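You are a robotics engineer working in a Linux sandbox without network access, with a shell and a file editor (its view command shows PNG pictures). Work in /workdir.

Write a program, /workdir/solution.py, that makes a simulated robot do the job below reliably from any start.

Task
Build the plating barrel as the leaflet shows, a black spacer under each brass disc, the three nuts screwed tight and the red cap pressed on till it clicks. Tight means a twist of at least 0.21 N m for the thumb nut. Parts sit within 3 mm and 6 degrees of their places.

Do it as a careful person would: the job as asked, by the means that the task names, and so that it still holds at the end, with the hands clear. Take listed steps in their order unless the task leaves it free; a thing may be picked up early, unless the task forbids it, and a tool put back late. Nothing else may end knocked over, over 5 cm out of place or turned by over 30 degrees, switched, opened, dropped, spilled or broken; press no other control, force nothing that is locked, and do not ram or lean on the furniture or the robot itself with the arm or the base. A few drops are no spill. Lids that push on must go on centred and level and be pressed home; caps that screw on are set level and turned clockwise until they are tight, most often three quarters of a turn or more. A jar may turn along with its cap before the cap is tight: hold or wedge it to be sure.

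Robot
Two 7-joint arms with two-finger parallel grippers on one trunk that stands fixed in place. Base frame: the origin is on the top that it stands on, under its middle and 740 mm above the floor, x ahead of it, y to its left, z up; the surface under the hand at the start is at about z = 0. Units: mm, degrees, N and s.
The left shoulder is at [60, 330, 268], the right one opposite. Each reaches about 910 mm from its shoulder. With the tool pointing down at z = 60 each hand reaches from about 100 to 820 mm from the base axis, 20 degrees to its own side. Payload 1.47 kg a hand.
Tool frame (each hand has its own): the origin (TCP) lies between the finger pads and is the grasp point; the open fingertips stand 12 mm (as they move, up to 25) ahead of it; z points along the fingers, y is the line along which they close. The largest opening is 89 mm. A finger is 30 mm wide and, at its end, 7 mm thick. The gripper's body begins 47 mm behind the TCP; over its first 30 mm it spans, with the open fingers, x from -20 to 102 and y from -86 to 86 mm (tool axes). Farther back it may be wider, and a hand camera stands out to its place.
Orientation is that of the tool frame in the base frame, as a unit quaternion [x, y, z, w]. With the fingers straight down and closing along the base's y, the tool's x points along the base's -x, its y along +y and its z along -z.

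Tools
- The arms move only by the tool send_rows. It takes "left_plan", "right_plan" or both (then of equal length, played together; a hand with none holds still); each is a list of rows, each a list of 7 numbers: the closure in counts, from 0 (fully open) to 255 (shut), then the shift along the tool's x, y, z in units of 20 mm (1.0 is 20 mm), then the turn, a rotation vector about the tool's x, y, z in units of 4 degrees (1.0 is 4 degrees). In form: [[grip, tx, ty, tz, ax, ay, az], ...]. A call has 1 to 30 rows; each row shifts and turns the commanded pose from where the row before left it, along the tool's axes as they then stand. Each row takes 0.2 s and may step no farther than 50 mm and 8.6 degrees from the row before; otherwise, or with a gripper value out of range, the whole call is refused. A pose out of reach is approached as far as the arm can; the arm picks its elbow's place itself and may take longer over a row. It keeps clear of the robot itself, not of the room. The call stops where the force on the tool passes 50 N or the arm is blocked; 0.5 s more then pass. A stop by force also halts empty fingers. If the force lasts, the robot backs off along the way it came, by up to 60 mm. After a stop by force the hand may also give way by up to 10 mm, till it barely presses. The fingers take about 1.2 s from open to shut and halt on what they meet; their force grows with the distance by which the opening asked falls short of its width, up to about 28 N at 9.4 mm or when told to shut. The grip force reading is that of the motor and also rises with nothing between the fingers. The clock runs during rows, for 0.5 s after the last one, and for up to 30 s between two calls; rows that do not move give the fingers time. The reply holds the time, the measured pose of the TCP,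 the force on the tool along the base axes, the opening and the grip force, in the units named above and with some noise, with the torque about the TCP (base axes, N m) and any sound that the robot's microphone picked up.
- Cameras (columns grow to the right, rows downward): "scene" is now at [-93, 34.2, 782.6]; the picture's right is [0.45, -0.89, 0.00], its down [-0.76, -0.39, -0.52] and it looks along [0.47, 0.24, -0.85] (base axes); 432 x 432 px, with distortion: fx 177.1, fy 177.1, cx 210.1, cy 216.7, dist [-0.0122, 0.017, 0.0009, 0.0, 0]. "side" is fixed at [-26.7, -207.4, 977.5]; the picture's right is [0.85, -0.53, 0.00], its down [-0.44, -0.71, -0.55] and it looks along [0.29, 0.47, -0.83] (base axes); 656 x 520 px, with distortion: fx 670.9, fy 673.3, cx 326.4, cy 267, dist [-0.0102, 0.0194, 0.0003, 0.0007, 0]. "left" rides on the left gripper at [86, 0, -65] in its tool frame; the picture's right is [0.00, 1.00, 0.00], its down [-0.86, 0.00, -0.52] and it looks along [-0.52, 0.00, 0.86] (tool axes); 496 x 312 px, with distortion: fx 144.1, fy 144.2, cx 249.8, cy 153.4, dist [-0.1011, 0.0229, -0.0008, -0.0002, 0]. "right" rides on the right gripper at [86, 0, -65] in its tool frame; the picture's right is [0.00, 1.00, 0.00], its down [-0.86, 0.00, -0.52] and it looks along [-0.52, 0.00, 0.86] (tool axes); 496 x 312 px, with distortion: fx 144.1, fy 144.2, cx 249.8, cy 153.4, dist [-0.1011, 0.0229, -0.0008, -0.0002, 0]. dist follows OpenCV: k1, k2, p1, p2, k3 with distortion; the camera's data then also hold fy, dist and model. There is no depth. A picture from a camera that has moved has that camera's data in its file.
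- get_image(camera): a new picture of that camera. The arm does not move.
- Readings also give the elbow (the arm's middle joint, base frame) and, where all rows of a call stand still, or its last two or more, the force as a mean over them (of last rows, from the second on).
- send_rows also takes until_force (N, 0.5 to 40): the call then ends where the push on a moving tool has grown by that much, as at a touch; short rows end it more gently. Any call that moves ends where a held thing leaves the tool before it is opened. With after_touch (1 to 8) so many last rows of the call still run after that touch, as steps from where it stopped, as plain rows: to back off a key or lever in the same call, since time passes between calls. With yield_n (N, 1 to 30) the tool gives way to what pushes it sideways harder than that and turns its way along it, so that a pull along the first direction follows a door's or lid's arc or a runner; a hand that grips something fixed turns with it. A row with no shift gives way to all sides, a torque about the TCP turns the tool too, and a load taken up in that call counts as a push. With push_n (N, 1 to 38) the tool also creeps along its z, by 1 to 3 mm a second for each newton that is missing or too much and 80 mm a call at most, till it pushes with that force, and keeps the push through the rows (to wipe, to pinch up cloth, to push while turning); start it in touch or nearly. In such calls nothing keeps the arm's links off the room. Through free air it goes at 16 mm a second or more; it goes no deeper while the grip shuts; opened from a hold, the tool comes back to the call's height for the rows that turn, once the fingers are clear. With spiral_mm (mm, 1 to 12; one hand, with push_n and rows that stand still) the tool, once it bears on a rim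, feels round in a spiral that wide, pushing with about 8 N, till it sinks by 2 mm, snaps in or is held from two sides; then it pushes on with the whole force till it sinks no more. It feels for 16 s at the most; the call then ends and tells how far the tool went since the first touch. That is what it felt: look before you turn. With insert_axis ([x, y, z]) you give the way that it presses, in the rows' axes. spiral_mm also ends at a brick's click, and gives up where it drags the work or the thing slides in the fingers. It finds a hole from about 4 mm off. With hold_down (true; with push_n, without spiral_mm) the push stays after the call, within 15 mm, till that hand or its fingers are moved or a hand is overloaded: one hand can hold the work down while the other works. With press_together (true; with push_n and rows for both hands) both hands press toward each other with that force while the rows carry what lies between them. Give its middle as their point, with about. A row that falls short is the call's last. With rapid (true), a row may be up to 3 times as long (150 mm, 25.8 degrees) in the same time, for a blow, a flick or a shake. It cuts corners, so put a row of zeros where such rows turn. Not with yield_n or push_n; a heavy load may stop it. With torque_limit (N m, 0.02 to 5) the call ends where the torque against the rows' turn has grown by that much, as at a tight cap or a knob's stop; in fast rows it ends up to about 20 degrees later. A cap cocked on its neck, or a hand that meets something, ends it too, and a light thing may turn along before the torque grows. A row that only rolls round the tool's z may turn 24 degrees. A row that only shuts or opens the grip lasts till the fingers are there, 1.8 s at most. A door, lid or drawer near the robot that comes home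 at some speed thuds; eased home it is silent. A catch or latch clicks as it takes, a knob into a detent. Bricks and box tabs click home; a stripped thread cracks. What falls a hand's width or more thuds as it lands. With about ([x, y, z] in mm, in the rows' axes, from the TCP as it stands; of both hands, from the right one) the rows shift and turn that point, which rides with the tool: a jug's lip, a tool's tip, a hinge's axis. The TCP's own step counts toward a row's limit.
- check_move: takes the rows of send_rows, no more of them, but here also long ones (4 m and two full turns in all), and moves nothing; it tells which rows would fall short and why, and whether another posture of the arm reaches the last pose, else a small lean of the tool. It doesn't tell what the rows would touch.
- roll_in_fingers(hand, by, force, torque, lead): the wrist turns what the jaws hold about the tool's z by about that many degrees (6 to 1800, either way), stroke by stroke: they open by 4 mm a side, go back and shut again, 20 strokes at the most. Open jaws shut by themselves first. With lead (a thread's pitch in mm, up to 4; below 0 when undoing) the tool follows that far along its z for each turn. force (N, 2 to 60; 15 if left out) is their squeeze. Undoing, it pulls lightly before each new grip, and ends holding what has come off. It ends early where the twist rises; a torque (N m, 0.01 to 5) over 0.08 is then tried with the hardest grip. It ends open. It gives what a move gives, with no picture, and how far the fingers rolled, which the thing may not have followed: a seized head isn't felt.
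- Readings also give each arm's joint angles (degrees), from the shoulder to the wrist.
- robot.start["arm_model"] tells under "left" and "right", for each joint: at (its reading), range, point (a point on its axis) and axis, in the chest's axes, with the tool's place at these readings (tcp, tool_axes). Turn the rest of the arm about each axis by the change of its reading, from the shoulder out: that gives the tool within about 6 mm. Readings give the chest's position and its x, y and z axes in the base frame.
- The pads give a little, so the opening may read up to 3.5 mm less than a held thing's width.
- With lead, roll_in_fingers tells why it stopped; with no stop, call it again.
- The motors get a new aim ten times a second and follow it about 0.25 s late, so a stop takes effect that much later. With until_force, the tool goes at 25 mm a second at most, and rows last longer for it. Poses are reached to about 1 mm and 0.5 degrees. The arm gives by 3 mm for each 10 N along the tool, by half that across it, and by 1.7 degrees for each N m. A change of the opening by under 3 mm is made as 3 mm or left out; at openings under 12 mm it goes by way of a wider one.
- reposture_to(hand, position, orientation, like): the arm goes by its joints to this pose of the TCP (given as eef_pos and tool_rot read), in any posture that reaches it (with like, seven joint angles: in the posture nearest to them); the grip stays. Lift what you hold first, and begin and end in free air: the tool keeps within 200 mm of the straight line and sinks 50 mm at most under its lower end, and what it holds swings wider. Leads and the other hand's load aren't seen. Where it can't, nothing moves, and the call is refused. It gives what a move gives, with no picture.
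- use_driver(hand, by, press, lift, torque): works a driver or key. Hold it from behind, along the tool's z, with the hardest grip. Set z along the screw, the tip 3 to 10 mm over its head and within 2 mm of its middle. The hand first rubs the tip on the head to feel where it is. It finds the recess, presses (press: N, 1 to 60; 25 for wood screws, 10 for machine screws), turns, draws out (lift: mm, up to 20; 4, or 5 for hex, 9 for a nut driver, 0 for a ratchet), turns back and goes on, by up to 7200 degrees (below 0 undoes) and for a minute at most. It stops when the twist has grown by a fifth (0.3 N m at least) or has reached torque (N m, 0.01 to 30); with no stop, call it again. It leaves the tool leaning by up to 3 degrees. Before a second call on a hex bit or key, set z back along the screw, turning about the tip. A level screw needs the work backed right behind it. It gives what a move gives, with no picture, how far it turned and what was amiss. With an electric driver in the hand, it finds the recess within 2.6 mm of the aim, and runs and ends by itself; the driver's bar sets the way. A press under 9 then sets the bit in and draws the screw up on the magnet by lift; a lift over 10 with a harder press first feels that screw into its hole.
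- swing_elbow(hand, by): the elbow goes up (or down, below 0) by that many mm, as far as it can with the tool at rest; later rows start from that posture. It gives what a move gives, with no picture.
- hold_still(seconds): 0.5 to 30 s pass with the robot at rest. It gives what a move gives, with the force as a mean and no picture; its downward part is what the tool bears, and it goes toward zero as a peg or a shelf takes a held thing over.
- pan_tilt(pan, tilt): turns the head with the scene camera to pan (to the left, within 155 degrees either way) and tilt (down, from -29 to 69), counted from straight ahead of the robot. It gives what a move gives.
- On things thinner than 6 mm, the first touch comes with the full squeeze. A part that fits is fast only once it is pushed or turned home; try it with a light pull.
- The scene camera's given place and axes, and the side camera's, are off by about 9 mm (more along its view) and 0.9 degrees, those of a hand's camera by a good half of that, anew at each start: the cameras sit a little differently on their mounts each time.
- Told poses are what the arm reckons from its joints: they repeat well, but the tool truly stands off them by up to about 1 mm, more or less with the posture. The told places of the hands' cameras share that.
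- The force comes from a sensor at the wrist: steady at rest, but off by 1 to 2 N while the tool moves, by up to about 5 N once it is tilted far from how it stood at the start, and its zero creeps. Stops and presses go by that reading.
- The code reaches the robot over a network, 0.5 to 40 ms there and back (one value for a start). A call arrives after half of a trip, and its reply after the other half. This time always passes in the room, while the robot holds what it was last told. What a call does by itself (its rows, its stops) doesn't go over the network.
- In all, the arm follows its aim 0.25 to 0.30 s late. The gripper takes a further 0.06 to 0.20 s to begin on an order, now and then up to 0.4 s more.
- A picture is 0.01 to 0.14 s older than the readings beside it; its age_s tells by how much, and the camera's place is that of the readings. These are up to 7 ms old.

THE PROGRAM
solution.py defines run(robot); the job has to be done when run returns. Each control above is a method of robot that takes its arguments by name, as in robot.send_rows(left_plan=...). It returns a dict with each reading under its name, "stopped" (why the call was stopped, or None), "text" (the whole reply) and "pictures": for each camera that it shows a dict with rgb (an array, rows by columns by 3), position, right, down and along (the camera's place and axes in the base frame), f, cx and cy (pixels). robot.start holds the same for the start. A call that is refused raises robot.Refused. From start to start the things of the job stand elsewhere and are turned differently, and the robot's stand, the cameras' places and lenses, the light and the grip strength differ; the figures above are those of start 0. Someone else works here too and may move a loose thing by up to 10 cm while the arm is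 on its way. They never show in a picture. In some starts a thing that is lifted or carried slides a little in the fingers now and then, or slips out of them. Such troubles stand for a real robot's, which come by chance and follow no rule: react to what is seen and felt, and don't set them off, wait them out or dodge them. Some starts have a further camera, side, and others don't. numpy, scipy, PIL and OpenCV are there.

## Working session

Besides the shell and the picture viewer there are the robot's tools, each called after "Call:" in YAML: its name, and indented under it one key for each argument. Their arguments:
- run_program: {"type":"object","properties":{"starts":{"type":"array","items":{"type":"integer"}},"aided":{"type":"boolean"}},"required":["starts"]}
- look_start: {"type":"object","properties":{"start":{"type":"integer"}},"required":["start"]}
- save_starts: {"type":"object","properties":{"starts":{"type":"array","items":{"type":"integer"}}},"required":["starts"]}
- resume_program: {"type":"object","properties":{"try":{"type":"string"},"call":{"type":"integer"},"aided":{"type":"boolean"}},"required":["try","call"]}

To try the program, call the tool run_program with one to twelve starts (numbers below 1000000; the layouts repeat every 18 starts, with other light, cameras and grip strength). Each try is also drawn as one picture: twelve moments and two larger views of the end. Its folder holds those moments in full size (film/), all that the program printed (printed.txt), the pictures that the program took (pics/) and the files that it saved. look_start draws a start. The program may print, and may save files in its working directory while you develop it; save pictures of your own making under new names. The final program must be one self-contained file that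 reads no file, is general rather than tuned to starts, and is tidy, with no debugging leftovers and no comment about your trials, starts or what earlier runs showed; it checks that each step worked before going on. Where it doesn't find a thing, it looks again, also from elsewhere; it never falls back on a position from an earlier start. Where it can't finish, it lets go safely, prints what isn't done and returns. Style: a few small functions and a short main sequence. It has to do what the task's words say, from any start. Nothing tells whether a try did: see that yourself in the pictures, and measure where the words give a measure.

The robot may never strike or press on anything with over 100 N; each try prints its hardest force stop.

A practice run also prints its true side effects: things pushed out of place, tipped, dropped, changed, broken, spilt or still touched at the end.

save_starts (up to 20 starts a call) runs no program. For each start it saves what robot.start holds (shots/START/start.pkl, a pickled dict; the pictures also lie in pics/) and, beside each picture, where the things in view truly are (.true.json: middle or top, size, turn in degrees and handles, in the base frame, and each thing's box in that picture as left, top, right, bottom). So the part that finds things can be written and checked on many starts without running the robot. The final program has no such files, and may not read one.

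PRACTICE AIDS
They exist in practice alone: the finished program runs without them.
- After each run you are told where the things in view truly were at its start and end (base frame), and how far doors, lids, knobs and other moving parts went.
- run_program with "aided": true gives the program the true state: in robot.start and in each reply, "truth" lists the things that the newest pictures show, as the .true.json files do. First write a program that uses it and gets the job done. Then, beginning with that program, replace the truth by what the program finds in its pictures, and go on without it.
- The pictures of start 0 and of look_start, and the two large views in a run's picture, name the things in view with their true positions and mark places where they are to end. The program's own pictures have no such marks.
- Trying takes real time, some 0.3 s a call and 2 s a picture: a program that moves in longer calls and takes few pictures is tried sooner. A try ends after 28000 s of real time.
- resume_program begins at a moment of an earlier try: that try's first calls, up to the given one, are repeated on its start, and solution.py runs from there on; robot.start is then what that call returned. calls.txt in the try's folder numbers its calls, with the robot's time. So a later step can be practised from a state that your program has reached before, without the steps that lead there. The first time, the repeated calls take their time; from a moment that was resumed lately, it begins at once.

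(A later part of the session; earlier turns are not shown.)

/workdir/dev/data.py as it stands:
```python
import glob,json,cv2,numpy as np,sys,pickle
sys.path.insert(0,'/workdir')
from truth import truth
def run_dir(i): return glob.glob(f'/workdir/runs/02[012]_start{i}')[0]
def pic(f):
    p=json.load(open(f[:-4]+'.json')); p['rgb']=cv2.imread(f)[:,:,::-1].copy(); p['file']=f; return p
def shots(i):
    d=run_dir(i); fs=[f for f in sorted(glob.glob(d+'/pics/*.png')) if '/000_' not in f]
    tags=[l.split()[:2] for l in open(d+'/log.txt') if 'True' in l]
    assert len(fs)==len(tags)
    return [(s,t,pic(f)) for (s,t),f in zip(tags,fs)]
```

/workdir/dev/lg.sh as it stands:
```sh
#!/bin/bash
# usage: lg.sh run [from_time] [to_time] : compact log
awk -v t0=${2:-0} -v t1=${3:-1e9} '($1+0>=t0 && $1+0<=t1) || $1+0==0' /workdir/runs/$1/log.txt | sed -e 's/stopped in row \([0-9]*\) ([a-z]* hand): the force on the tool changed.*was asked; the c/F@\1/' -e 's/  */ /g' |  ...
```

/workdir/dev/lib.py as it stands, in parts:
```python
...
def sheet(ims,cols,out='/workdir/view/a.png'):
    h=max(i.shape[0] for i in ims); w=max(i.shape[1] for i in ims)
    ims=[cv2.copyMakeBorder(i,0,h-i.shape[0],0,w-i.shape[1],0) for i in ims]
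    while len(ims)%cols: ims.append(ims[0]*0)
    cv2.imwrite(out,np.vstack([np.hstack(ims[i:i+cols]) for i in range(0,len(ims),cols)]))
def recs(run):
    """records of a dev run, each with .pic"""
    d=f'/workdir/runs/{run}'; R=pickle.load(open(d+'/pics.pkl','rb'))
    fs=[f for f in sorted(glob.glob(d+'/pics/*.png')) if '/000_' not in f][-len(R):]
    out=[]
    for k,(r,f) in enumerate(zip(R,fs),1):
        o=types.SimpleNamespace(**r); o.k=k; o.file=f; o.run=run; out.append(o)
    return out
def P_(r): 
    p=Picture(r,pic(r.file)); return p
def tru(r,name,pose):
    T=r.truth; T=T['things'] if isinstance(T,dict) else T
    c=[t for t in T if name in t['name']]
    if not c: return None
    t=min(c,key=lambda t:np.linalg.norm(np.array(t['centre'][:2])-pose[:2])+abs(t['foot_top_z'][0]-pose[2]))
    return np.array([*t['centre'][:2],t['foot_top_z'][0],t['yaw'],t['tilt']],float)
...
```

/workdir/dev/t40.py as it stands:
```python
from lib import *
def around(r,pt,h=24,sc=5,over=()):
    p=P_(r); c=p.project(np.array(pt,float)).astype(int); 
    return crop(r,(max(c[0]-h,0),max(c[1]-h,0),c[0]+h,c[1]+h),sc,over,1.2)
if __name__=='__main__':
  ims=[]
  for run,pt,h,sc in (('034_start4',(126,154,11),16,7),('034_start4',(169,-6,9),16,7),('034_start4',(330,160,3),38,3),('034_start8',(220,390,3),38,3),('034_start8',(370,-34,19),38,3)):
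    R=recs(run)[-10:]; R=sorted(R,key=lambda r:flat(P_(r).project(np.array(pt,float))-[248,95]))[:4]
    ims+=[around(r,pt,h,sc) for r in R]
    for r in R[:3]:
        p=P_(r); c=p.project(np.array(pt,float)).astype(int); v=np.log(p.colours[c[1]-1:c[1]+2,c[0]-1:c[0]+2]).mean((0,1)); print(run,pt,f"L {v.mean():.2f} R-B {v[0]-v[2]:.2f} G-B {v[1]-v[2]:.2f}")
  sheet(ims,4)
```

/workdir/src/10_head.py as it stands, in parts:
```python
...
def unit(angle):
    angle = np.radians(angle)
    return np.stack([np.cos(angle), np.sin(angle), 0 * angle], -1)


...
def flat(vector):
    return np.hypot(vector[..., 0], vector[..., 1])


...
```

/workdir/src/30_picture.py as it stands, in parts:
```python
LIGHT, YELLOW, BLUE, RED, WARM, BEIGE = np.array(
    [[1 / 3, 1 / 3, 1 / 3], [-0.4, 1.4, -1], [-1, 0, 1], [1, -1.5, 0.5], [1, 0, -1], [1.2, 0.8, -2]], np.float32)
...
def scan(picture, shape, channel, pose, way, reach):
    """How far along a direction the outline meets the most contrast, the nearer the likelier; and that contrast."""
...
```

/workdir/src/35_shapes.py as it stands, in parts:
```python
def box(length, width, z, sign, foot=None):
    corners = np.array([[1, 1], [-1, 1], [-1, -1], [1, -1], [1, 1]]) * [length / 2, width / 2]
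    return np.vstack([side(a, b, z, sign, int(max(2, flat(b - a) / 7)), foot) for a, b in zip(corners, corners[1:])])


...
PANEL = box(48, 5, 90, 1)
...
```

Call:
run_program:
  starts: [4,8]
  aided: true

```text
start 4: the program ran to its end; ended at 942 s after 608 calls; force stops 0; side effects: none; picture: runs/036_start4/film.png
truly, at the start (base frame, mm): barrel gear wheel middle [290.0, 40.0, 65.0], turned -90.0 degrees; punched panel middle [172.0, 209.0, 53.0], turned -84.0 degrees; punched panel middle [206.0, 212.0, 53.0], turned -84.0 degrees; punched panel middle [240.0, 216.0, 53.0], turned -84.0 degrees; punched panel middle [274.0, 220.0, 53.0], turned -84.0 degrees; punched panel middle [308.0, 223.0, 53.0], turned -84.0 degrees; punched panel middle [341.0, 227.0, 53.0], turned -84.0 degrees; contact rod middle [374.0, -138.0, 74.0], turned -92.0 degrees; spacer middle [131.0, 39.0, 8.0], turned 73.0 degrees; contact disc middle [421.0, -45.0, 4.0], turned 73.0 degrees; spacer middle [184.0, -26.0, 8.0], turned 159.0 degrees; contact disc middle [459.0, -311.0, 4.0], turned -21.0 degrees; spacer middle [246.0, -246.0, 26.0], turned -92.0 degrees; contact disc middle [308.0, -248.0, 22.0], turned -92.0 degrees; end plate middle [273.0, 399.0, 12.0], turned 63.0 degrees; bearing bush middle [94.0, -33.0, 11.0], turned 124.0 degrees
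truly, at the end (base frame, mm): barrel gear wheel middle [290.0, 40.0, 65.0], turned -90.0 degrees; punched panel middle [172.0, 209.0, 53.0], turned -84.0 degrees; punched panel middle [206.0, 212.0, 53.0], turned -84.0 degrees; punched panel middle [240.0, 216.0, 53.0], turned -84.0 degrees; punched panel middle [274.0, 220.0, 53.0], turned -84.0 degrees; punched panel middle [308.0, 223.0, 53.0], turned -84.0 degrees; punched panel middle [341.0, 227.0, 53.0], turned -84.0 degrees; contact rod middle [374.0, -138.0, 74.0], turned -92.0 degrees; spacer middle [127.0, 70.0, 8.0], turned -40.0 degrees; contact disc middle [421.0, -45.0, 4.0], turned 73.0 degrees; spacer middle [184.0, -26.0, 8.0], turned 159.0 degrees; contact disc middle [459.0, -311.0, 4.0], turned -21.0 degrees; spacer middle [246.0, -246.0, 26.0], turned -92.0 degrees; contact disc middle [308.0, -248.0, 22.0], turned -92.0 degrees; end plate middle [273.0, 399.0, 12.0], turned 63.0 degrees; bearing bush middle [419.0, 321.0, 11.0], turned 162.0 degrees
recovered spacer [127.  70.   0. -40. 180.]
recovered nut None
recovered cap None
recovered bush [419. 321.   0. 162.   0.]

start 8: the program ran to its end; ended at 1150 s after 743 calls; force stops 0; side effects: mk small1 tipped; mk small1 was pushed out of place; picture: runs/036_start8/film.png
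truly, at the start (base frame, mm): barrel gear wheel middle [280.0, 144.0, 65.0], turned 6.0 degrees; punched panel middle [231.0, 290.0, 53.0], turned -86.0 degrees; punched panel middle [265.0, 293.0, 53.0], turned -86.0 degrees; punched panel middle [299.0, 295.0, 53.0], turned -86.0 degrees; punched panel middle [333.0, 298.0, 53.0], turned -86.0 degrees; punched panel middle [367.0, 300.0, 53.0], turned -86.0 degrees; punched panel middle [401.0, 303.0, 53.0], turned -86.0 degrees; contact rod middle [297.0, -29.0, 74.0], turned -76.0 degrees; spacer middle [423.0, -45.0, 8.0], turned -100.0 degrees; contact disc middle [142.0, 157.0, 4.0], turned -131.0 degrees; spacer middle [439.0, -143.0, 8.0], turned 55.0 degrees; contact disc middle [250.0, -99.0, 22.0], turned -76.0 degrees; spacer middle [428.0, 47.0, 8.0], turned -172.0 degrees; contact disc middle [263.0, -153.0, 22.0], turned -76.0 degrees; end plate middle [508.0, 462.0, 12.0], turned -44.0 degrees; bearing bush middle [310.0, -84.0, 17.0], turned -76.0 degrees
truly, at the end (base frame, mm): barrel gear wheel middle [280.0, 144.0, 65.0], turned 6.0 degrees; punched panel middle [213.0, 466.0, 24.0], turned -179.0 degrees; punched panel middle [254.0, 489.0, 24.0], turned 86.0 degrees; punched panel middle [299.0, 295.0, 53.0], turned -86.0 degrees; punched panel middle [333.0, 298.0, 53.0], turned -86.0 degrees; punched panel middle [367.0, 300.0, 53.0], turned -86.0 degrees; punched panel middle [401.0, 303.0, 53.0], turned -86.0 degrees; contact rod middle [297.0, -29.0, 74.0], turned 51.0 degrees; spacer middle [417.0, -65.0, 8.0], turned -103.0 degrees; contact disc middle [142.0, 157.0, 4.0], turned -131.0 degrees; spacer middle [439.0, -143.0, 8.0], turned 55.0 degrees; contact disc middle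 [250.0, -99.0, 22.0], turned -76.0 degrees; spacer middle [345.0, -2.0, 8.0], turned 12.0 degrees; contact disc middle [263.0, -153.0, 22.0], turned -76.0 degrees; end plate middle [508.0, 462.0, 12.0], turned -44.0 degrees; bearing bush middle [310.0, -84.0, 17.0], turned -76.0 degrees
panel the panel is not where it should be
recovered spacer [ 417.  -65.    0. -103.    0.]
trouble the lying nut is not where it should be
trouble the lying nut is not where it should be
trouble the lying nut is not where it should be
giveup the panel is nowhere to be seen
recovered rod [297. -29.   9.  51.   0.]
recovered nut None
recovered spacer [345.  -2.   0.  12. 180.]
giveup the panel is nowhere to be seen
```

```bash
cd /workdir; dev/lg.sh 036_start4 70 2000 190 | grep -v "hover\|locate" | head -70
```

```text
 106.5 #58 held spacer 17.5
 135.2 #75 held upturned a 18.2
 189.7 #110 JUDGE spacer [126 70 0 0] pics[25, 26, 27] -> spacer [126.6 69.8 0. 0. ] 0.86 true [127. 70. 0. -40. 180.]
 189.7 #110 STEP topple nut
 204.3 #121 held nut 29.7
 230.7 #138 held upturned b 29.7
 230.7 #138 refused reposture_to it found no way there; nothing moved
 230.7 #138 refused reposture_to it found no way there; nothing moved
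 230.7 #138 refused reposture_to it found no way there; nothing moved
 235.1 #140 short right hand would fall short: row 11, 12, 13, 14, 15, 16, 17, 18 (row 11: joint 1, 4 at its end (1 is at the shoulder); short by 4.0 mm and 0.0 degrees; another 
 284.4 #175 JUDGE lying nut [ 160 -116 0 180] pics[32, 33, 34] -> lying nut [ 158. -116.1 0. 360.3] 0.57 true None
 302.3 #185 held lying nut 29.7
 358.8 #217 JUDGE lying nut [ 136 -116 0 36] pics[38, 39, 40] -> upturned nut [ 139.1 -113.9 0. 36. ] 0.73 true None
 384.0 #230 held upturned nut 30.0
 384.0 #230 refused reposture_to it found no way there; nothing moved
 384.0 #230 refused reposture_to it found no way there; nothing moved
 384.0 #230 refused reposture_to it found no way there; nothing moved
 384.0 #230 refused reposture_to it found no way there; nothing moved
 384.0 #230 refused reposture_to it found no way there; nothing moved
 447.4 #268 JUDGE lying nut [ 100 -122 0 36] pics[44, 45, 46] -> lying nut [ 100.2 -121.7 0. 390. ] 0.63 true None
 465.2 #278 held lying nut 29.7
 503.7 #297 ! r [ 149.9 -133.6 109.9] F [ 0.2 -0.6 -0.1] T [0.07, -0.02, -0.01] op 43.6 right hand out of reach, approached as far as the arm can: row 1 (row 1: the arm would meet the robot'
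 516.8 #310 JUDGE lying nut [ 140 -120 0 36] pics[50, 51, 52] -> nut [ 141.3 -117.3 0. 36. ] 0.74 true None
 516.8 #310 STEP topple cap
 531.3 #321 held cap 18.8
 563.5 #340 held upturned c 18.8
 607.6 #372 JUDGE cap [440 244 0 0] pics[57, 58, 59] -> lying cap [438.3 242.4 0. 87.6] 0.52 true None
 626.5 #382 held lying cap 18.8
 672.4 #414 JUDGE cap [440 240 0 0] pics[63, 64, 65] -> cap [439.1 239.7 0. 0. ] 0.54 true None
 672.4 #414 STEP topple bush
 686.8 #425 held bush 32.0
 712.7 #442 held upturned d 31.4
 756.7 #474 JUDGE lying bush [420 322 0 96] pics[70, 71, 72] -> lying bush [420.8 322.2 0. 91.1] 0.39 true [420. 316. -3. 0. 90.]
 774.1 #484 held lying bush 31.7
 806.7 #503 ! l [392.2 322.2 87.4] F [ 1.4 -0.3 -0.8] T [0.05, 0.11, 0.01] op 46.5 left hand out of reach, approached as far as the arm can: row 2 (row 2: the arm would meet the robot's body
 817.8 #516 JUDGE upturned bush [420 322 0 0] pics[76, 77, 78] -> upturned bush [420.5 321.5 0. 0. ] 0.84 true [420. 322. 0. -21. 180.]
 832.9 #526 held upturned bush 32.0
 879.0 #558 JUDGE lying bush [420 322 0 276] pics[82, 83, 84] -> lying bush [421.6 321.4 0. 274. ] 0.48 true [ 421. 328. -3. -177. 90.]
 896.1 #568 held lying bush 31.7
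 941.9 #600 JUDGE bush [420 320 0 0] pics[88, 89, 90] -> bush [419.2 320.7 0. 0. ] 0.77 true [419. 321. 0. 162. 0.]
```

```bash
cd /workdir; dev/lg.sh 036_start8 70 2000 190 | grep -v "lean=-35 \|lean=20 " | head -120
```

```text
 97.1 #51 hover panel l [265 290 8] h=-84 lean=0 cost=3.7
 98.7 #53 locate rack pic21 moved [-0.2 2.6 -1. ] score 0.30 support 0.42 
 98.7 #53 scan pic21 shift 3.0 score 0.01
 98.7 #53 TROUBLE the panel is not where it should be ['g', 'pick', 'locate_panel', '__init__']
 98.7 #53 STEP drop spacer
 105.3 #57 hover spacer l [424 -46 0] h=-45 lean=0 cost=0.0
 107.2 #59 locate spacer pic22 moved [-1.1 2.3 0. ] score 0.94 support 0.64 err [ -0.1 1.3 -20. ]
 115.0 #64 held spacer 17.6
 117.1 #66 ! l [435.9 -39. 255.8] F [0. 0.2 0.5] T [-0.03, 0.02, 0.0] op 22.7 thud 
 144.1 #84 hover spacer l [416 -64 0] h=-45 lean=0 cost=0.0
 161.7 #95 JUDGE spacer [416 -64 0 0] pics[26, 27, 28] -> spacer [417.2 -64.5 0. 0. ] 0.90 true [ 417. -65. 0. -103. 0.]
 161.7 #95 STEP drop nut
 168.6 #99 hover nut r [ 434 -262 0] h=15 lean=0 cost=0.1
 171.4 #101 locate nut pic29 moved [-0.1 -4. 0. ] score 0.73 support 0.66 
 179.3 #106 held nut 29.7
 181.0 #108 ! r [ 439.9 -261.9 249.1] F [ 0.3 -0.2 0.3] T [0.03, 0.05, -0.01] op 35.6 thud 
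 209.2 #126 hover lying nut r [ 354 -408 0] h=-36 lean=0 cost=0.4
 216.7 #134 JUDGE lying nut [ 354 -408 0 324] pics[33, 34, 35] -> lying nut [ 356.3 -400.5 0. 602.7] 0.39 true None
 225.3 #138 hover lying nut r [ 356 -400 0] h=-117 lean=40 cost=3.9
 231.1 #141 ! r [ 353.7 -406.5 53.2] F [0.4 0.7 0.8] T [-0.12, 0.08, 0.0] op 43.5 FORCE
 235.6 #144 held lying nut 11.9
 246.3 #146 hover nut r [140 38 0] h=105 lean=-50 cost=4.7
 280.7 #168 hover lying nut r [146 20 0] h=102 lean=0 cost=0.4
 288.2 #176 JUDGE lying nut [146 20 0 192] pics[39, 40, 41] -> lying nut [145.6 26.4 0. 192.6] 0.51 true None
 293.9 #180 hover lying nut r [145 26 0] h=103 lean=0 cost=0.4
 305.6 #186 held lying nut 17.6
 312.3 #188 hover lying nut r [160 58 0] h=-180 lean=0 cost=1.7
 347.9 #210 hover lying nut r [168 60 0] h=84 lean=0 cost=0.2
 364.5 #221 JUDGE lying nut [168 60 0 84] pics[45, 46, 47] -> lying nut [170.7 53.5 0. 291.9] 0.33 true None
 378.5 #228 hover lying nut r [170 53 0] h=112 lean=-50 cost=5.4
 391.1 #235 TROUBLE the lying nut is not where it should be ['recover', 'g', 'pick', '__init__']
 417.4 #252 hover lying nut r [154 62 0] h=84 lean=0 cost=0.1
 432.8 #263 JUDGE lying nut [154 62 0 84] pics[51, 52, 53] -> lying nut [155.9 58.5 0. 270.9] 0.33 true None
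 439.5 #267 hover lying nut l [155 58 0] h=-89 lean=40 cost=5.6
 450.7 #273 TROUBLE the lying nut is not where it should be ['recover', 'g', 'pick', '__init__']
 482.3 #293 hover lying nut r [164 66 0] h=96 lean=0 cost=2.3
 498.7 #304 JUDGE lying nut [164 66 0 96] pics[57, 58, 59] -> lying nut [166.8 60.8 0. 292.4] 0.32 true None
 513.3 #311 hover lying nut r [166 60 0] h=-68 lean=40 cost=8.5
 524.0 #317 TROUBLE the lying nut is not where it should be ['recover', 'g', 'pick', '__init__']
 524.0 #317 STEP drop panel
 535.2 #323 hover panel l [265 294 8] h=-85 lean=0 cost=4.7
 536.8 #325 locate rack pic60 moved [ 0.4 -0. -0.5] score 0.30 support 0.41 
 536.8 #325 scan pic60 shift 0.4 score 0.04
 544.1 #330 held panel 4.9
 546.0 #332 ! l [274.6 294.1 242.4] F [ 0.4 0.2 -0.1] T [-0.01, 0.07, 0.0] op 10.0 thud 
 556.7 #340 TROUBLE neither hand can get there ['close_views', 'approach', 'g', 'hover']
 556.7 #340 TROUBLE neither hand can get there ['close_views', 'approach', 'g', 'hover']
 556.7 #340 TROUBLE neither hand can get there ['close_views', 'approach', 'g', 'hover']
 556.7 #340 JUDGE lying panel [430 304 0 104] pics[61, 62, 63] -> lying panel [420.2 309.7 0. 134.9] 0.17 true [401. 303. 8. -86. 0.]
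 556.7 #340 TROUBLE neither hand can get there ['close_views', 'approach', 'g', 'hover']
 556.7 #340 TROUBLE neither hand can get there ['close_views', 'approach', 'g', 'hover']
 556.7 #340 TROUBLE neither hand can get there ['close_views', 'approach', 'g', 'hover']
 556.7 #340 JUDGE lying panel [204 284 0 104] pics[63, 61, 62] -> lying panel [209.4 277.3 0. 186.9] 0.17 true [231. 290. 8. -86. 0.]
 556.7 #340 TROUBLE neither hand can get there ['close_views', 'approach', 'g', 'hover']
 556.7 #340 TROUBLE neither hand can get there ['close_views', 'approach', 'g', 'hover']
 556.7 #340 TROUBLE neither hand can get there ['close_views', 'approach', 'g', 'hover']
 556.7 #340 JUDGE lying panel [260 346 0 4] pics[61, 63, 62] -> lying panel [253.1 336.9 0. 177.2] 0.08 true [231. 290. 8. -86. 0.]
 591.4 #361 TROUBLE neither hand can get there ['close_views', 'approach', 'g', 'hover']
 591.4 #361 TROUBLE neither hand can get there ['close_views', 'approach', 'g', 'hover']
 591.4 #361 TROUBLE neither hand can get there ['close_views', 'approach', 'g', 'hover']
 591.4 #361 JUDGE lying panel [438 304 0 96] pics[65, 61, 62] -> lying panel [430.9 306.9 0. 433.2] 0.17 true [401. 303. 8. -86. 0.]
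 591.4 #361 TROUBLE neither hand can get there ['close_views', 'approach', 'g', 'hover']
 591.4 #361 TROUBLE neither hand can get there ['close_views', 'approach', 'g', 'hover']
 591.4 #361 TROUBLE neither hand can get there ['close_views', 'approach', 'g', 'hover']
 591.4 #361 JUDGE lying panel [ 378 -150 0 104] pics[72, 67, 71] -> lying panel [ 371. -158. 0. 158.7] 0.12 true [333. 298. 8. -86. 0.]
 612.2 #371 hover lying panel r [ 272 -236 18] h=-12 lean=0 cost=0.6
 619.8 #379 JUDGE lying panel [ 272 -236 18 168] pics[74, 75, 76] -> lying panel [ 277.2 -226.7 18. 175.8] 0.17 true [231. 290. 8. -86. 0.]
 619.8 #379 STEP drop rod
 625.0 #383 hover rod r [294 -24 9] h=60 lean=0 cost=0.1
 626.4 #385 locate rod pic77 moved [ 2.7 -4.4 0. ] score 0.40 support 0.57 err [-0.2 -0.2 1. ]
 633.2 #390 held rod 10.0
 635.1 #392 ! r [316.8 -14.1 240.6] F [0.2 0.1 0.2] T [-0.01, 0.06, 0.0] op 14.9 thud 
 665.6 #410 hover lying rod r [252 -40 18] h=16 lean=0 cost=1.2
 673.1 #418 JUDGE lying rod [252 -40 18 196] pics[81, 82, 83] -> lying rod [249.9 -41. 18. 195. ] 0.40 true [251. -40. 15. -75. 89.]
 677.5 #422 hover lying rod r [249 -41 18] h=15 lean=0 cost=1.3
 688.9 #428 held lying rod 9.7
 693.6 #430 hover lying rod r [380 -2 0] h=90 lean=0 cost=0.7
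 728.0 #452 hover lying rod r [382 0 0] h=92 lean=0 cost=0.8
 744.3 #463 JUDGE lying rod [382 0 0 272] pics[87, 88, 89] -> lying rod [381.7 -0.7 0. 270.9] 0.41 true [382. -1. -9. 1. 93.]
 749.0 #467 hover lying rod l [381 0 0] h=-89 lean=40 cost=5.3
 760.3 #473 held lying rod 10.0
 763.8 #475 hover rod l [296 -29 9] h=-30 lean=-53.400000000000006 cost=4.4
 801.8 #499 hover rod l [296 -29 9] h=-60 lean=0 cost=0.1
 807.8 #507 JUDGE rod [296 -29 9 285] pics[93, 94, 95] -> rod [297. -28.8 9. 285. ] 0.45 true [297. -29. 9. 51. 0.]
 807.8 #507 STEP drop nut
 812.6 #511 hover nut l [ 218 -220 18] h=-90 lean=-20 cost=1.6
 815.2 #514 locate nut pic96 moved [-1.5 -1.7 0. ] score 0.94 support 0.92 
 822.7 #519 held nut 29.7
 824.6 #521 ! l [ 219.6 -190.7 231.7] F [0.2 0. 0.3] T [0.04, 0.04, -0.01] op 34.8 thud 
 828.3 #523 refused reposture_to it found no way there; nothing moved
 829.7 #525 refused reposture_to it found no way there; nothing moved
 849.7 #537 hover nut r [ 404 -232 0] h=-30 lean=0 cost=1.8
 857.1 #545 JUDGE nut [ 404 -232 0 0] pics[98, 99, 100] -> upturned nut [ 404.4 -230.8 0. 0. ] 0.68 true None
 861.9 #549 hover upturned nut r [ 404 -230 0] h=-15 lean=-50 cost=4.5
 874.8 #556 held upturned nut 29.7
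 881.6 #558 hover lying nut r [ 100 -122 0] h=-180 lean=40 cost=5.0
 915.4 #580 hover lying nut r [ 98 -122 0] h=90 lean=0 cost=0.2
 923.9 #588 JUDGE lying nut [ 98 -122 0 0] pics[104, 105, 106] -> lying nut [ 99.1 -123. 0. -1.2] 0.58 true None
 932.8 #592 hover lying nut r [ 99 -123 0] h=179 lean=-50 cost=5.6
 945.2 #599 held lying nut 29.7
 952.2 #601 hover nut r [ 100 -122 0] h=-165 lean=40 cost=3.8
 999.3 #628 hover lying nut r [ 224 -198 18] h=48 lean=0 cost=1.2
1006.8 #636 JUDGE lying nut [ 224 -198 18 48] pics[110, 111, 112] -> nut [ 228.2 -197.5 18. 48. ] 0.86 true None
1006.8 #636 STEP drop spacer
1012.5 #640 hover spacer r [428 46 0] h=45 lean=0 cost=0.0
1014.5 #642 locate spacer pic113 moved [-0.3 1. 0. ] score 0.91 support 0.68 err [-0.3 -0. -8. ]
1022.2 #647 held spacer 17.6
1024.4 #649 ! r [420.7 20.7 223.5] F [ 0.2 0.6 -0.1] T [-0.09, 0.06, 0.0] op 22.7 thud 
1036.4 #657 TROUBLE neither hand can get there ['close_views', 'approach', 'g', 'hover']
1036.4 #657 TROUBLE neither hand can get there ['close_views', 'approach', 'g', 'hover']
1036.4 #657 TROUBLE neither hand can get there ['close_views', 'approach', 'g', 'hover']
1036.4 #657 JUDGE spacer [344 -2 0 0] pics[115, 116, 114] -> spacer [344.2 -1.7 0. 0. ] 0.71 true [345. -2. 0. 12. 180.]
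1036.4 #657 STEP drop panel
1047.4 #662 hover panel l [231 291 8] h=-86 lean=0 cost=2.6
1049.0 #664 locate rack pic117 moved [ 0. -0.6 0.8] score 0.33 support 0.46 
1049.0 #664 scan pic117 shift 0.8 score 0.10
1056.2 #669 held panel 4.9
1058.7 #671 ! l [216.3 288.2 238.3] F [-0.3 0.3 0.5] T [-0.02, -0.03, 0.0] op 10.0 thud 
1069.7 #679 TROUBLE neither hand can get there ['close_views', 'approach', 'g', 'hover']
1069.7 #679 TROUBLE neither hand can get there ['close_views', 'approach', 'g', 'hover']
```

```bash
cd /workdir/dev; cat > t41.py <<'E'
from t40 import *
R=recs('036_start8'); ims=[]
for k,pt in ((21,(265,293,98)),(60,(265,293,98)),(117,(231,290,98))):
    r=R[k-1]; ims.append(around(r,pt,53,3,[(PANEL,np.array([*pt[:2],8,94]))])); 
for k,pt in ((61,(254,489,24)),(62,(254,489,24)),(63,(254,489,24))):
    ims.append(around(R[k-1],pt,40,4))
sheet(ims,3)
R=recs('036_start4'); ims=[around(R[k-1],(439,241,10),20,6) for k in (57,58,59,63,64,65)]+[around(R[k-1],pt,30,4) for k,pt in ((32,(158,-116,15)),(38,(139,-114,8)),(39,(139,-114,8)),(40,(139,-114,8)),(50,(141,-117,8)),(52,(141,-117,8)))]
sheet(ims,6,'/workdir/view/b.png')
E
python3 t41.py
```

```text
(no output)
```

View /workdir/view/a.png

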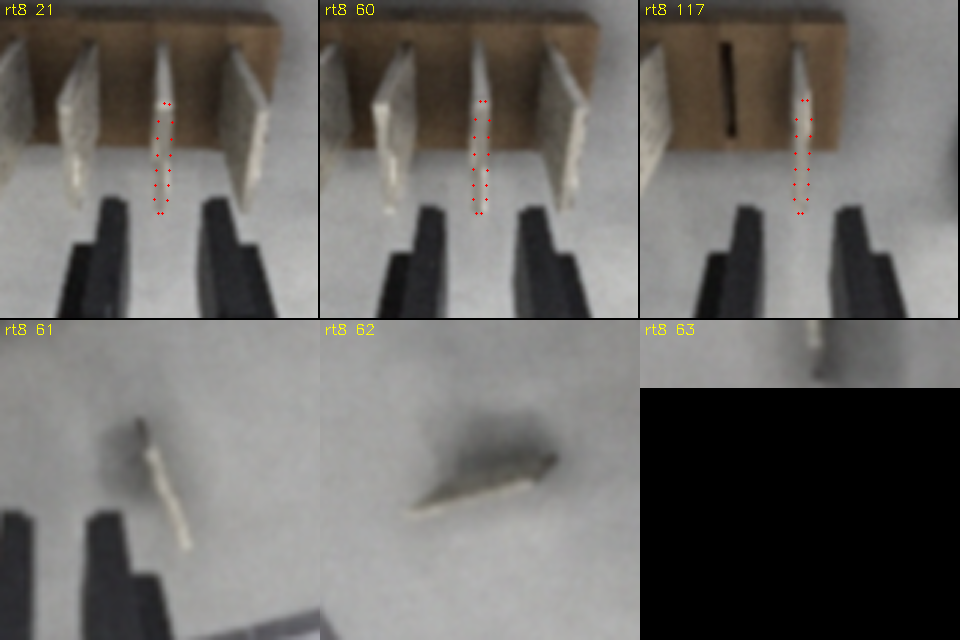

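View /workdir/view/b.png

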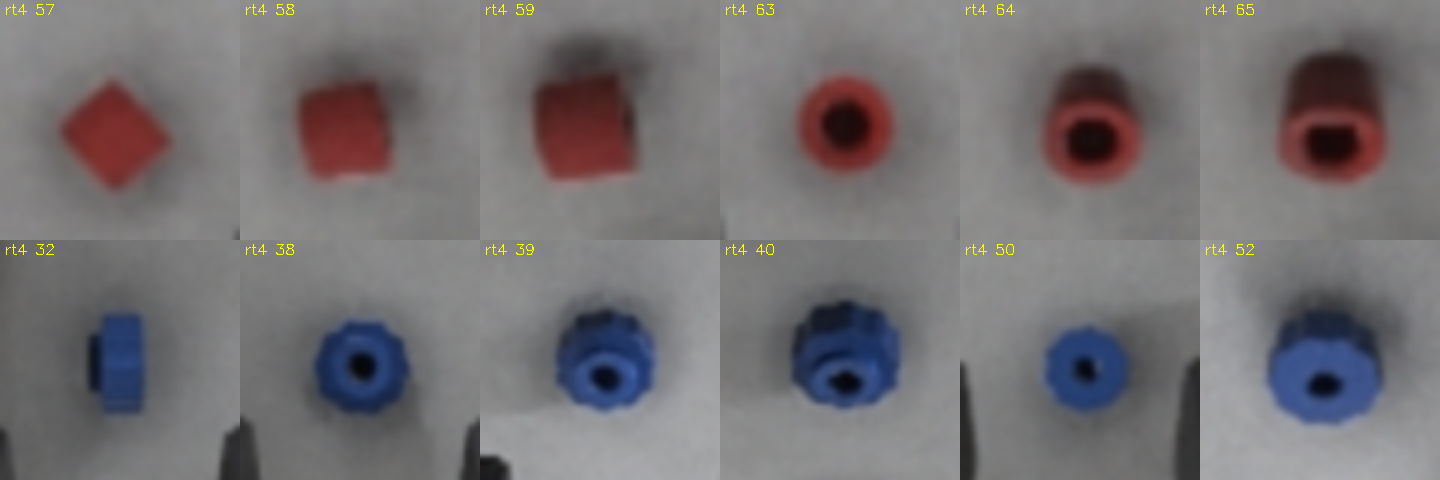

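```bash
cd /workdir/dev; cat > t46.py <<'E'
from lib import *
import os
NEW=np.vstack([PANEL]+[box(48,5,z,1)[[0,5,8,13]]*[1.4,1,1,1,1,1] for z in (30,42,54,66,78)])
print(box(48,5,30,1)[:,:4].tolist())
UPR=np.array([[x,2.5*s,z,90*s,1,z] for x in(-23,23) for s in(-1,1) for z in range(30,90,12)],float)
for run in sorted(os.listdir('../runs')):
    if run<'023' or not os.path.exists(f'../runs/{run}/pics.pkl'): continue
    try: R=recs(run)
    except Exception: continue
    for r in R:
        if 'pick' not in r.tag or not r.truth or not any(n=='panel' for n,p in r.things) or not 17<r.opening<21: continue
        t=tru(r,'panel',np.r_[r.pos[:2]+r.rot[:2,2]*60,8]); 
        if t is None: continue
        P=[p for n,p in r.things if n=='panel']; p0=min(P,key=lambda p:flat(p-t)); pic_=P_(r); o=[]
        for shape in (PANEL,UPR,np.vstack([PANEL,UPR])):
            sh,sc=scan(pic_,shape,LIGHT,p0,unit(p0[3]+90),4); o.append(f"{(p0[:3]+sh*unit(p0[3]+90)-t[:3])@unit(p0[3]+90):5.1f} {sc:.2f}")
        print(run,r.k,f"lean {np.degrees(np.arcsin(-r.rot[2,0])):.0f}",' | '.join(o))
E
python3 t46.py
```

```text
[[17.142857142857142, 2.5, 30.0, 90.0], [10.285714285714286, 2.5, 30.0, 90.0], [3.428571428571427, 2.5, 30.0, 90.0], [-3.428571428571427, 2.5, 30.0, 90.0], [-10.285714285714285, 2.5, 30.0, 90.0], [-17.142857142857146, 2.5, 30.0, 90.0], [-24.0, 0.8333333333333333, 30.0, -180.0], [-24.0, -0.8333333333333335, 30.0, -180.0], [-17.142857142857142, -2.5, 30.0, -90.0], [-10.285714285714286, -2.5, 30.0, -90.0], [-3.428571428571427, -2.5, 30.0, -90.0], [3.428571428571427, -2.5, 30.0, -90.0], [10.285714285714285, -2.5, 30.0, -90.0], [17.142857142857146, -2.5, 30.0, -90.0], [24.0, -0.8333333333333333, 30.0, 0.0], [24.0, 0.8333333333333335, 30.0, 0.0]]Traceback (most recent call last):
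  File "/workdir/dev/t46.py", line 14, in <module>
    P=[p for n,p in r.things if n=='panel']; p0=min(P,key=lambda p:flat(p-t)); pic_=P_(r); o=[]
                                                ~~~^^^^^^^^^^^^^^^^^^^^^^^^^^
  File "/workdir/dev/t46.py", line 14, in <lambda>
    P=[p for n,p in r.things if n=='panel']; p0=min(P,key=lambda p:flat(p-t)); pic_=P_(r); o=[]
                                                                        ~^~
ValueError: operands could not be broadcast together with shapes (4,) (5,) 
```

```bash
cd /workdir/dev; sed -i 's/flat(p-t))/flat(p[:2]-t[:2]))/; /^print(box/d' t46.py; python3 t46.py
```

```text
023_start13 26 lean -0  -3.9 0.00 |  -3.1 0.01 |  -3.1 0.01
023_start13 34 lean -0  -3.9 0.00 |  -3.9 0.01 |  -3.9 0.00
023_start13 42 lean -0  -3.9 0.00 |   0.7 0.01 |   0.7 0.01
023_start13 49 lean 0   1.1 0.14 |   0.9 0.15 |   1.1 0.14
023_start5 26 lean -0  -3.0 0.00 |  -3.0 0.00 |  -3.0 0.00
023_start5 34 lean 0  -3.0 0.00 |  -3.0 0.00 |  -3.0 0.00
023_start5 42 lean 0  -3.0 0.00 |  -3.0 0.00 |  -3.0 0.00
023_start5 49 lean -0   0.4 0.22 |   0.2 0.27 |   0.4 0.25
024_start13 47 lean -0   0.3 0.18 |   0.3 0.19 |   0.3 0.18
024_start13 50 lean 0   1.1 0.16 |   0.7 0.23 |   0.9 0.20
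024_start13 53 lean 0   1.0 0.10 |   0.0 0.13 |   0.2 0.11
024_start13 56 lean -0   1.2 0.29 |   1.0 0.23 |   1.0 0.25
024_start13 59 lean 0   1.4 0.29 |   1.2 0.21 |   1.4 0.24
024_start13 62 lean -0   0.9 0.22 |   0.5 0.22 |   0.7 0.21
024_start2 49 lean -0   1.0 0.13 |   0.6 0.19 |   0.8 0.16
024_start2 52 lean -0   0.4 0.13 |   0.4 0.21 |   0.4 0.18
024_start2 55 lean 0   0.3 0.15 |   0.3 0.20 |   0.3 0.18
024_start2 58 lean 0   0.8 0.16 |   0.8 0.20 |   0.8 0.19
024_start5 43 lean 0   0.8 0.22 |   0.6 0.16 |   0.8 0.18
024_start5 46 lean -0   0.8 0.21 |   0.4 0.14 |   0.6 0.17
024_start5 49 lean 0  -0.2 0.24 |   0.2 0.15 |   0.0 0.19
024_start5 52 lean 0  -0.1 0.21 |  -0.1 0.14 |  -0.1 0.17
024_start5 66 lean -0  -0.2 0.22 |  -0.0 0.18 |  -0.2 0.20
024_start5 69 lean 0  -0.2 0.15 |  -0.2 0.08 |  -0.2 0.11
024_start7 47 lean -0   0.5 0.36 |   0.5 0.27 |   0.5 0.31
024_start7 50 lean -0   0.5 0.23 |   0.5 0.19 |   0.5 0.21
024_start7 53 lean 0  -0.2 0.20 |  -0.4 0.21 |  -0.2 0.20
024_start7 56 lean -0  -0.1 0.26 |  -0.3 0.25 |  -0.1 0.25
024_start7 59 lean -0   0.3 0.10 |  -0.3 0.14 |  -0.1 0.12
031_start0 44 lean 0   0.2 0.15 |   0.6 0.20 |   0.4 0.18
031_start0 47 lean 20   0.2 0.14 |   0.2 0.26 |   0.2 0.21
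031_start0 50 lean -0   0.5 0.18 |   0.7 0.16 |   0.5 0.17
031_start0 53 lean -0  -0.1 0.17 |   0.3 0.24 |   0.1 0.20
031_start0 56 lean 0   0.1 0.11 |   0.5 0.22 |   0.3 0.17
031_start0 59 lean 0   0.2 0.15 |   0.8 0.16 |   0.4 0.15
034_start4 42 lean -0  -0.1 0.21 |  -0.1 0.33 |  -0.1 0.28
034_start4 44 lean 20   0.1 0.06 |  -0.5 0.21 |  -0.3 0.14
034_start4 46 lean 0  -0.0 0.21 |  -0.0 0.42 |  -0.0 0.32
034_start8 43 lean 0   1.2 0.06 |   1.0 0.12 |   1.0 0.09
034_start8 44 lean 0   1.0 0.06 |   0.6 0.13 |   0.6 0.10
034_start8 46 lean 0   0.9 0.06 |   0.7 0.10 |   0.9 0.08
036_start8 21 lean 0  -0.0 0.07 |   0.6 0.13 |   0.2 0.10
036_start8 60 lean 0  -0.1 0.06 |  -0.1 0.14 |  -0.1 0.10
036_start8 117 lean 0  -0.0 0.09 |  -0.0 0.11 |  -0.0 0.10
```

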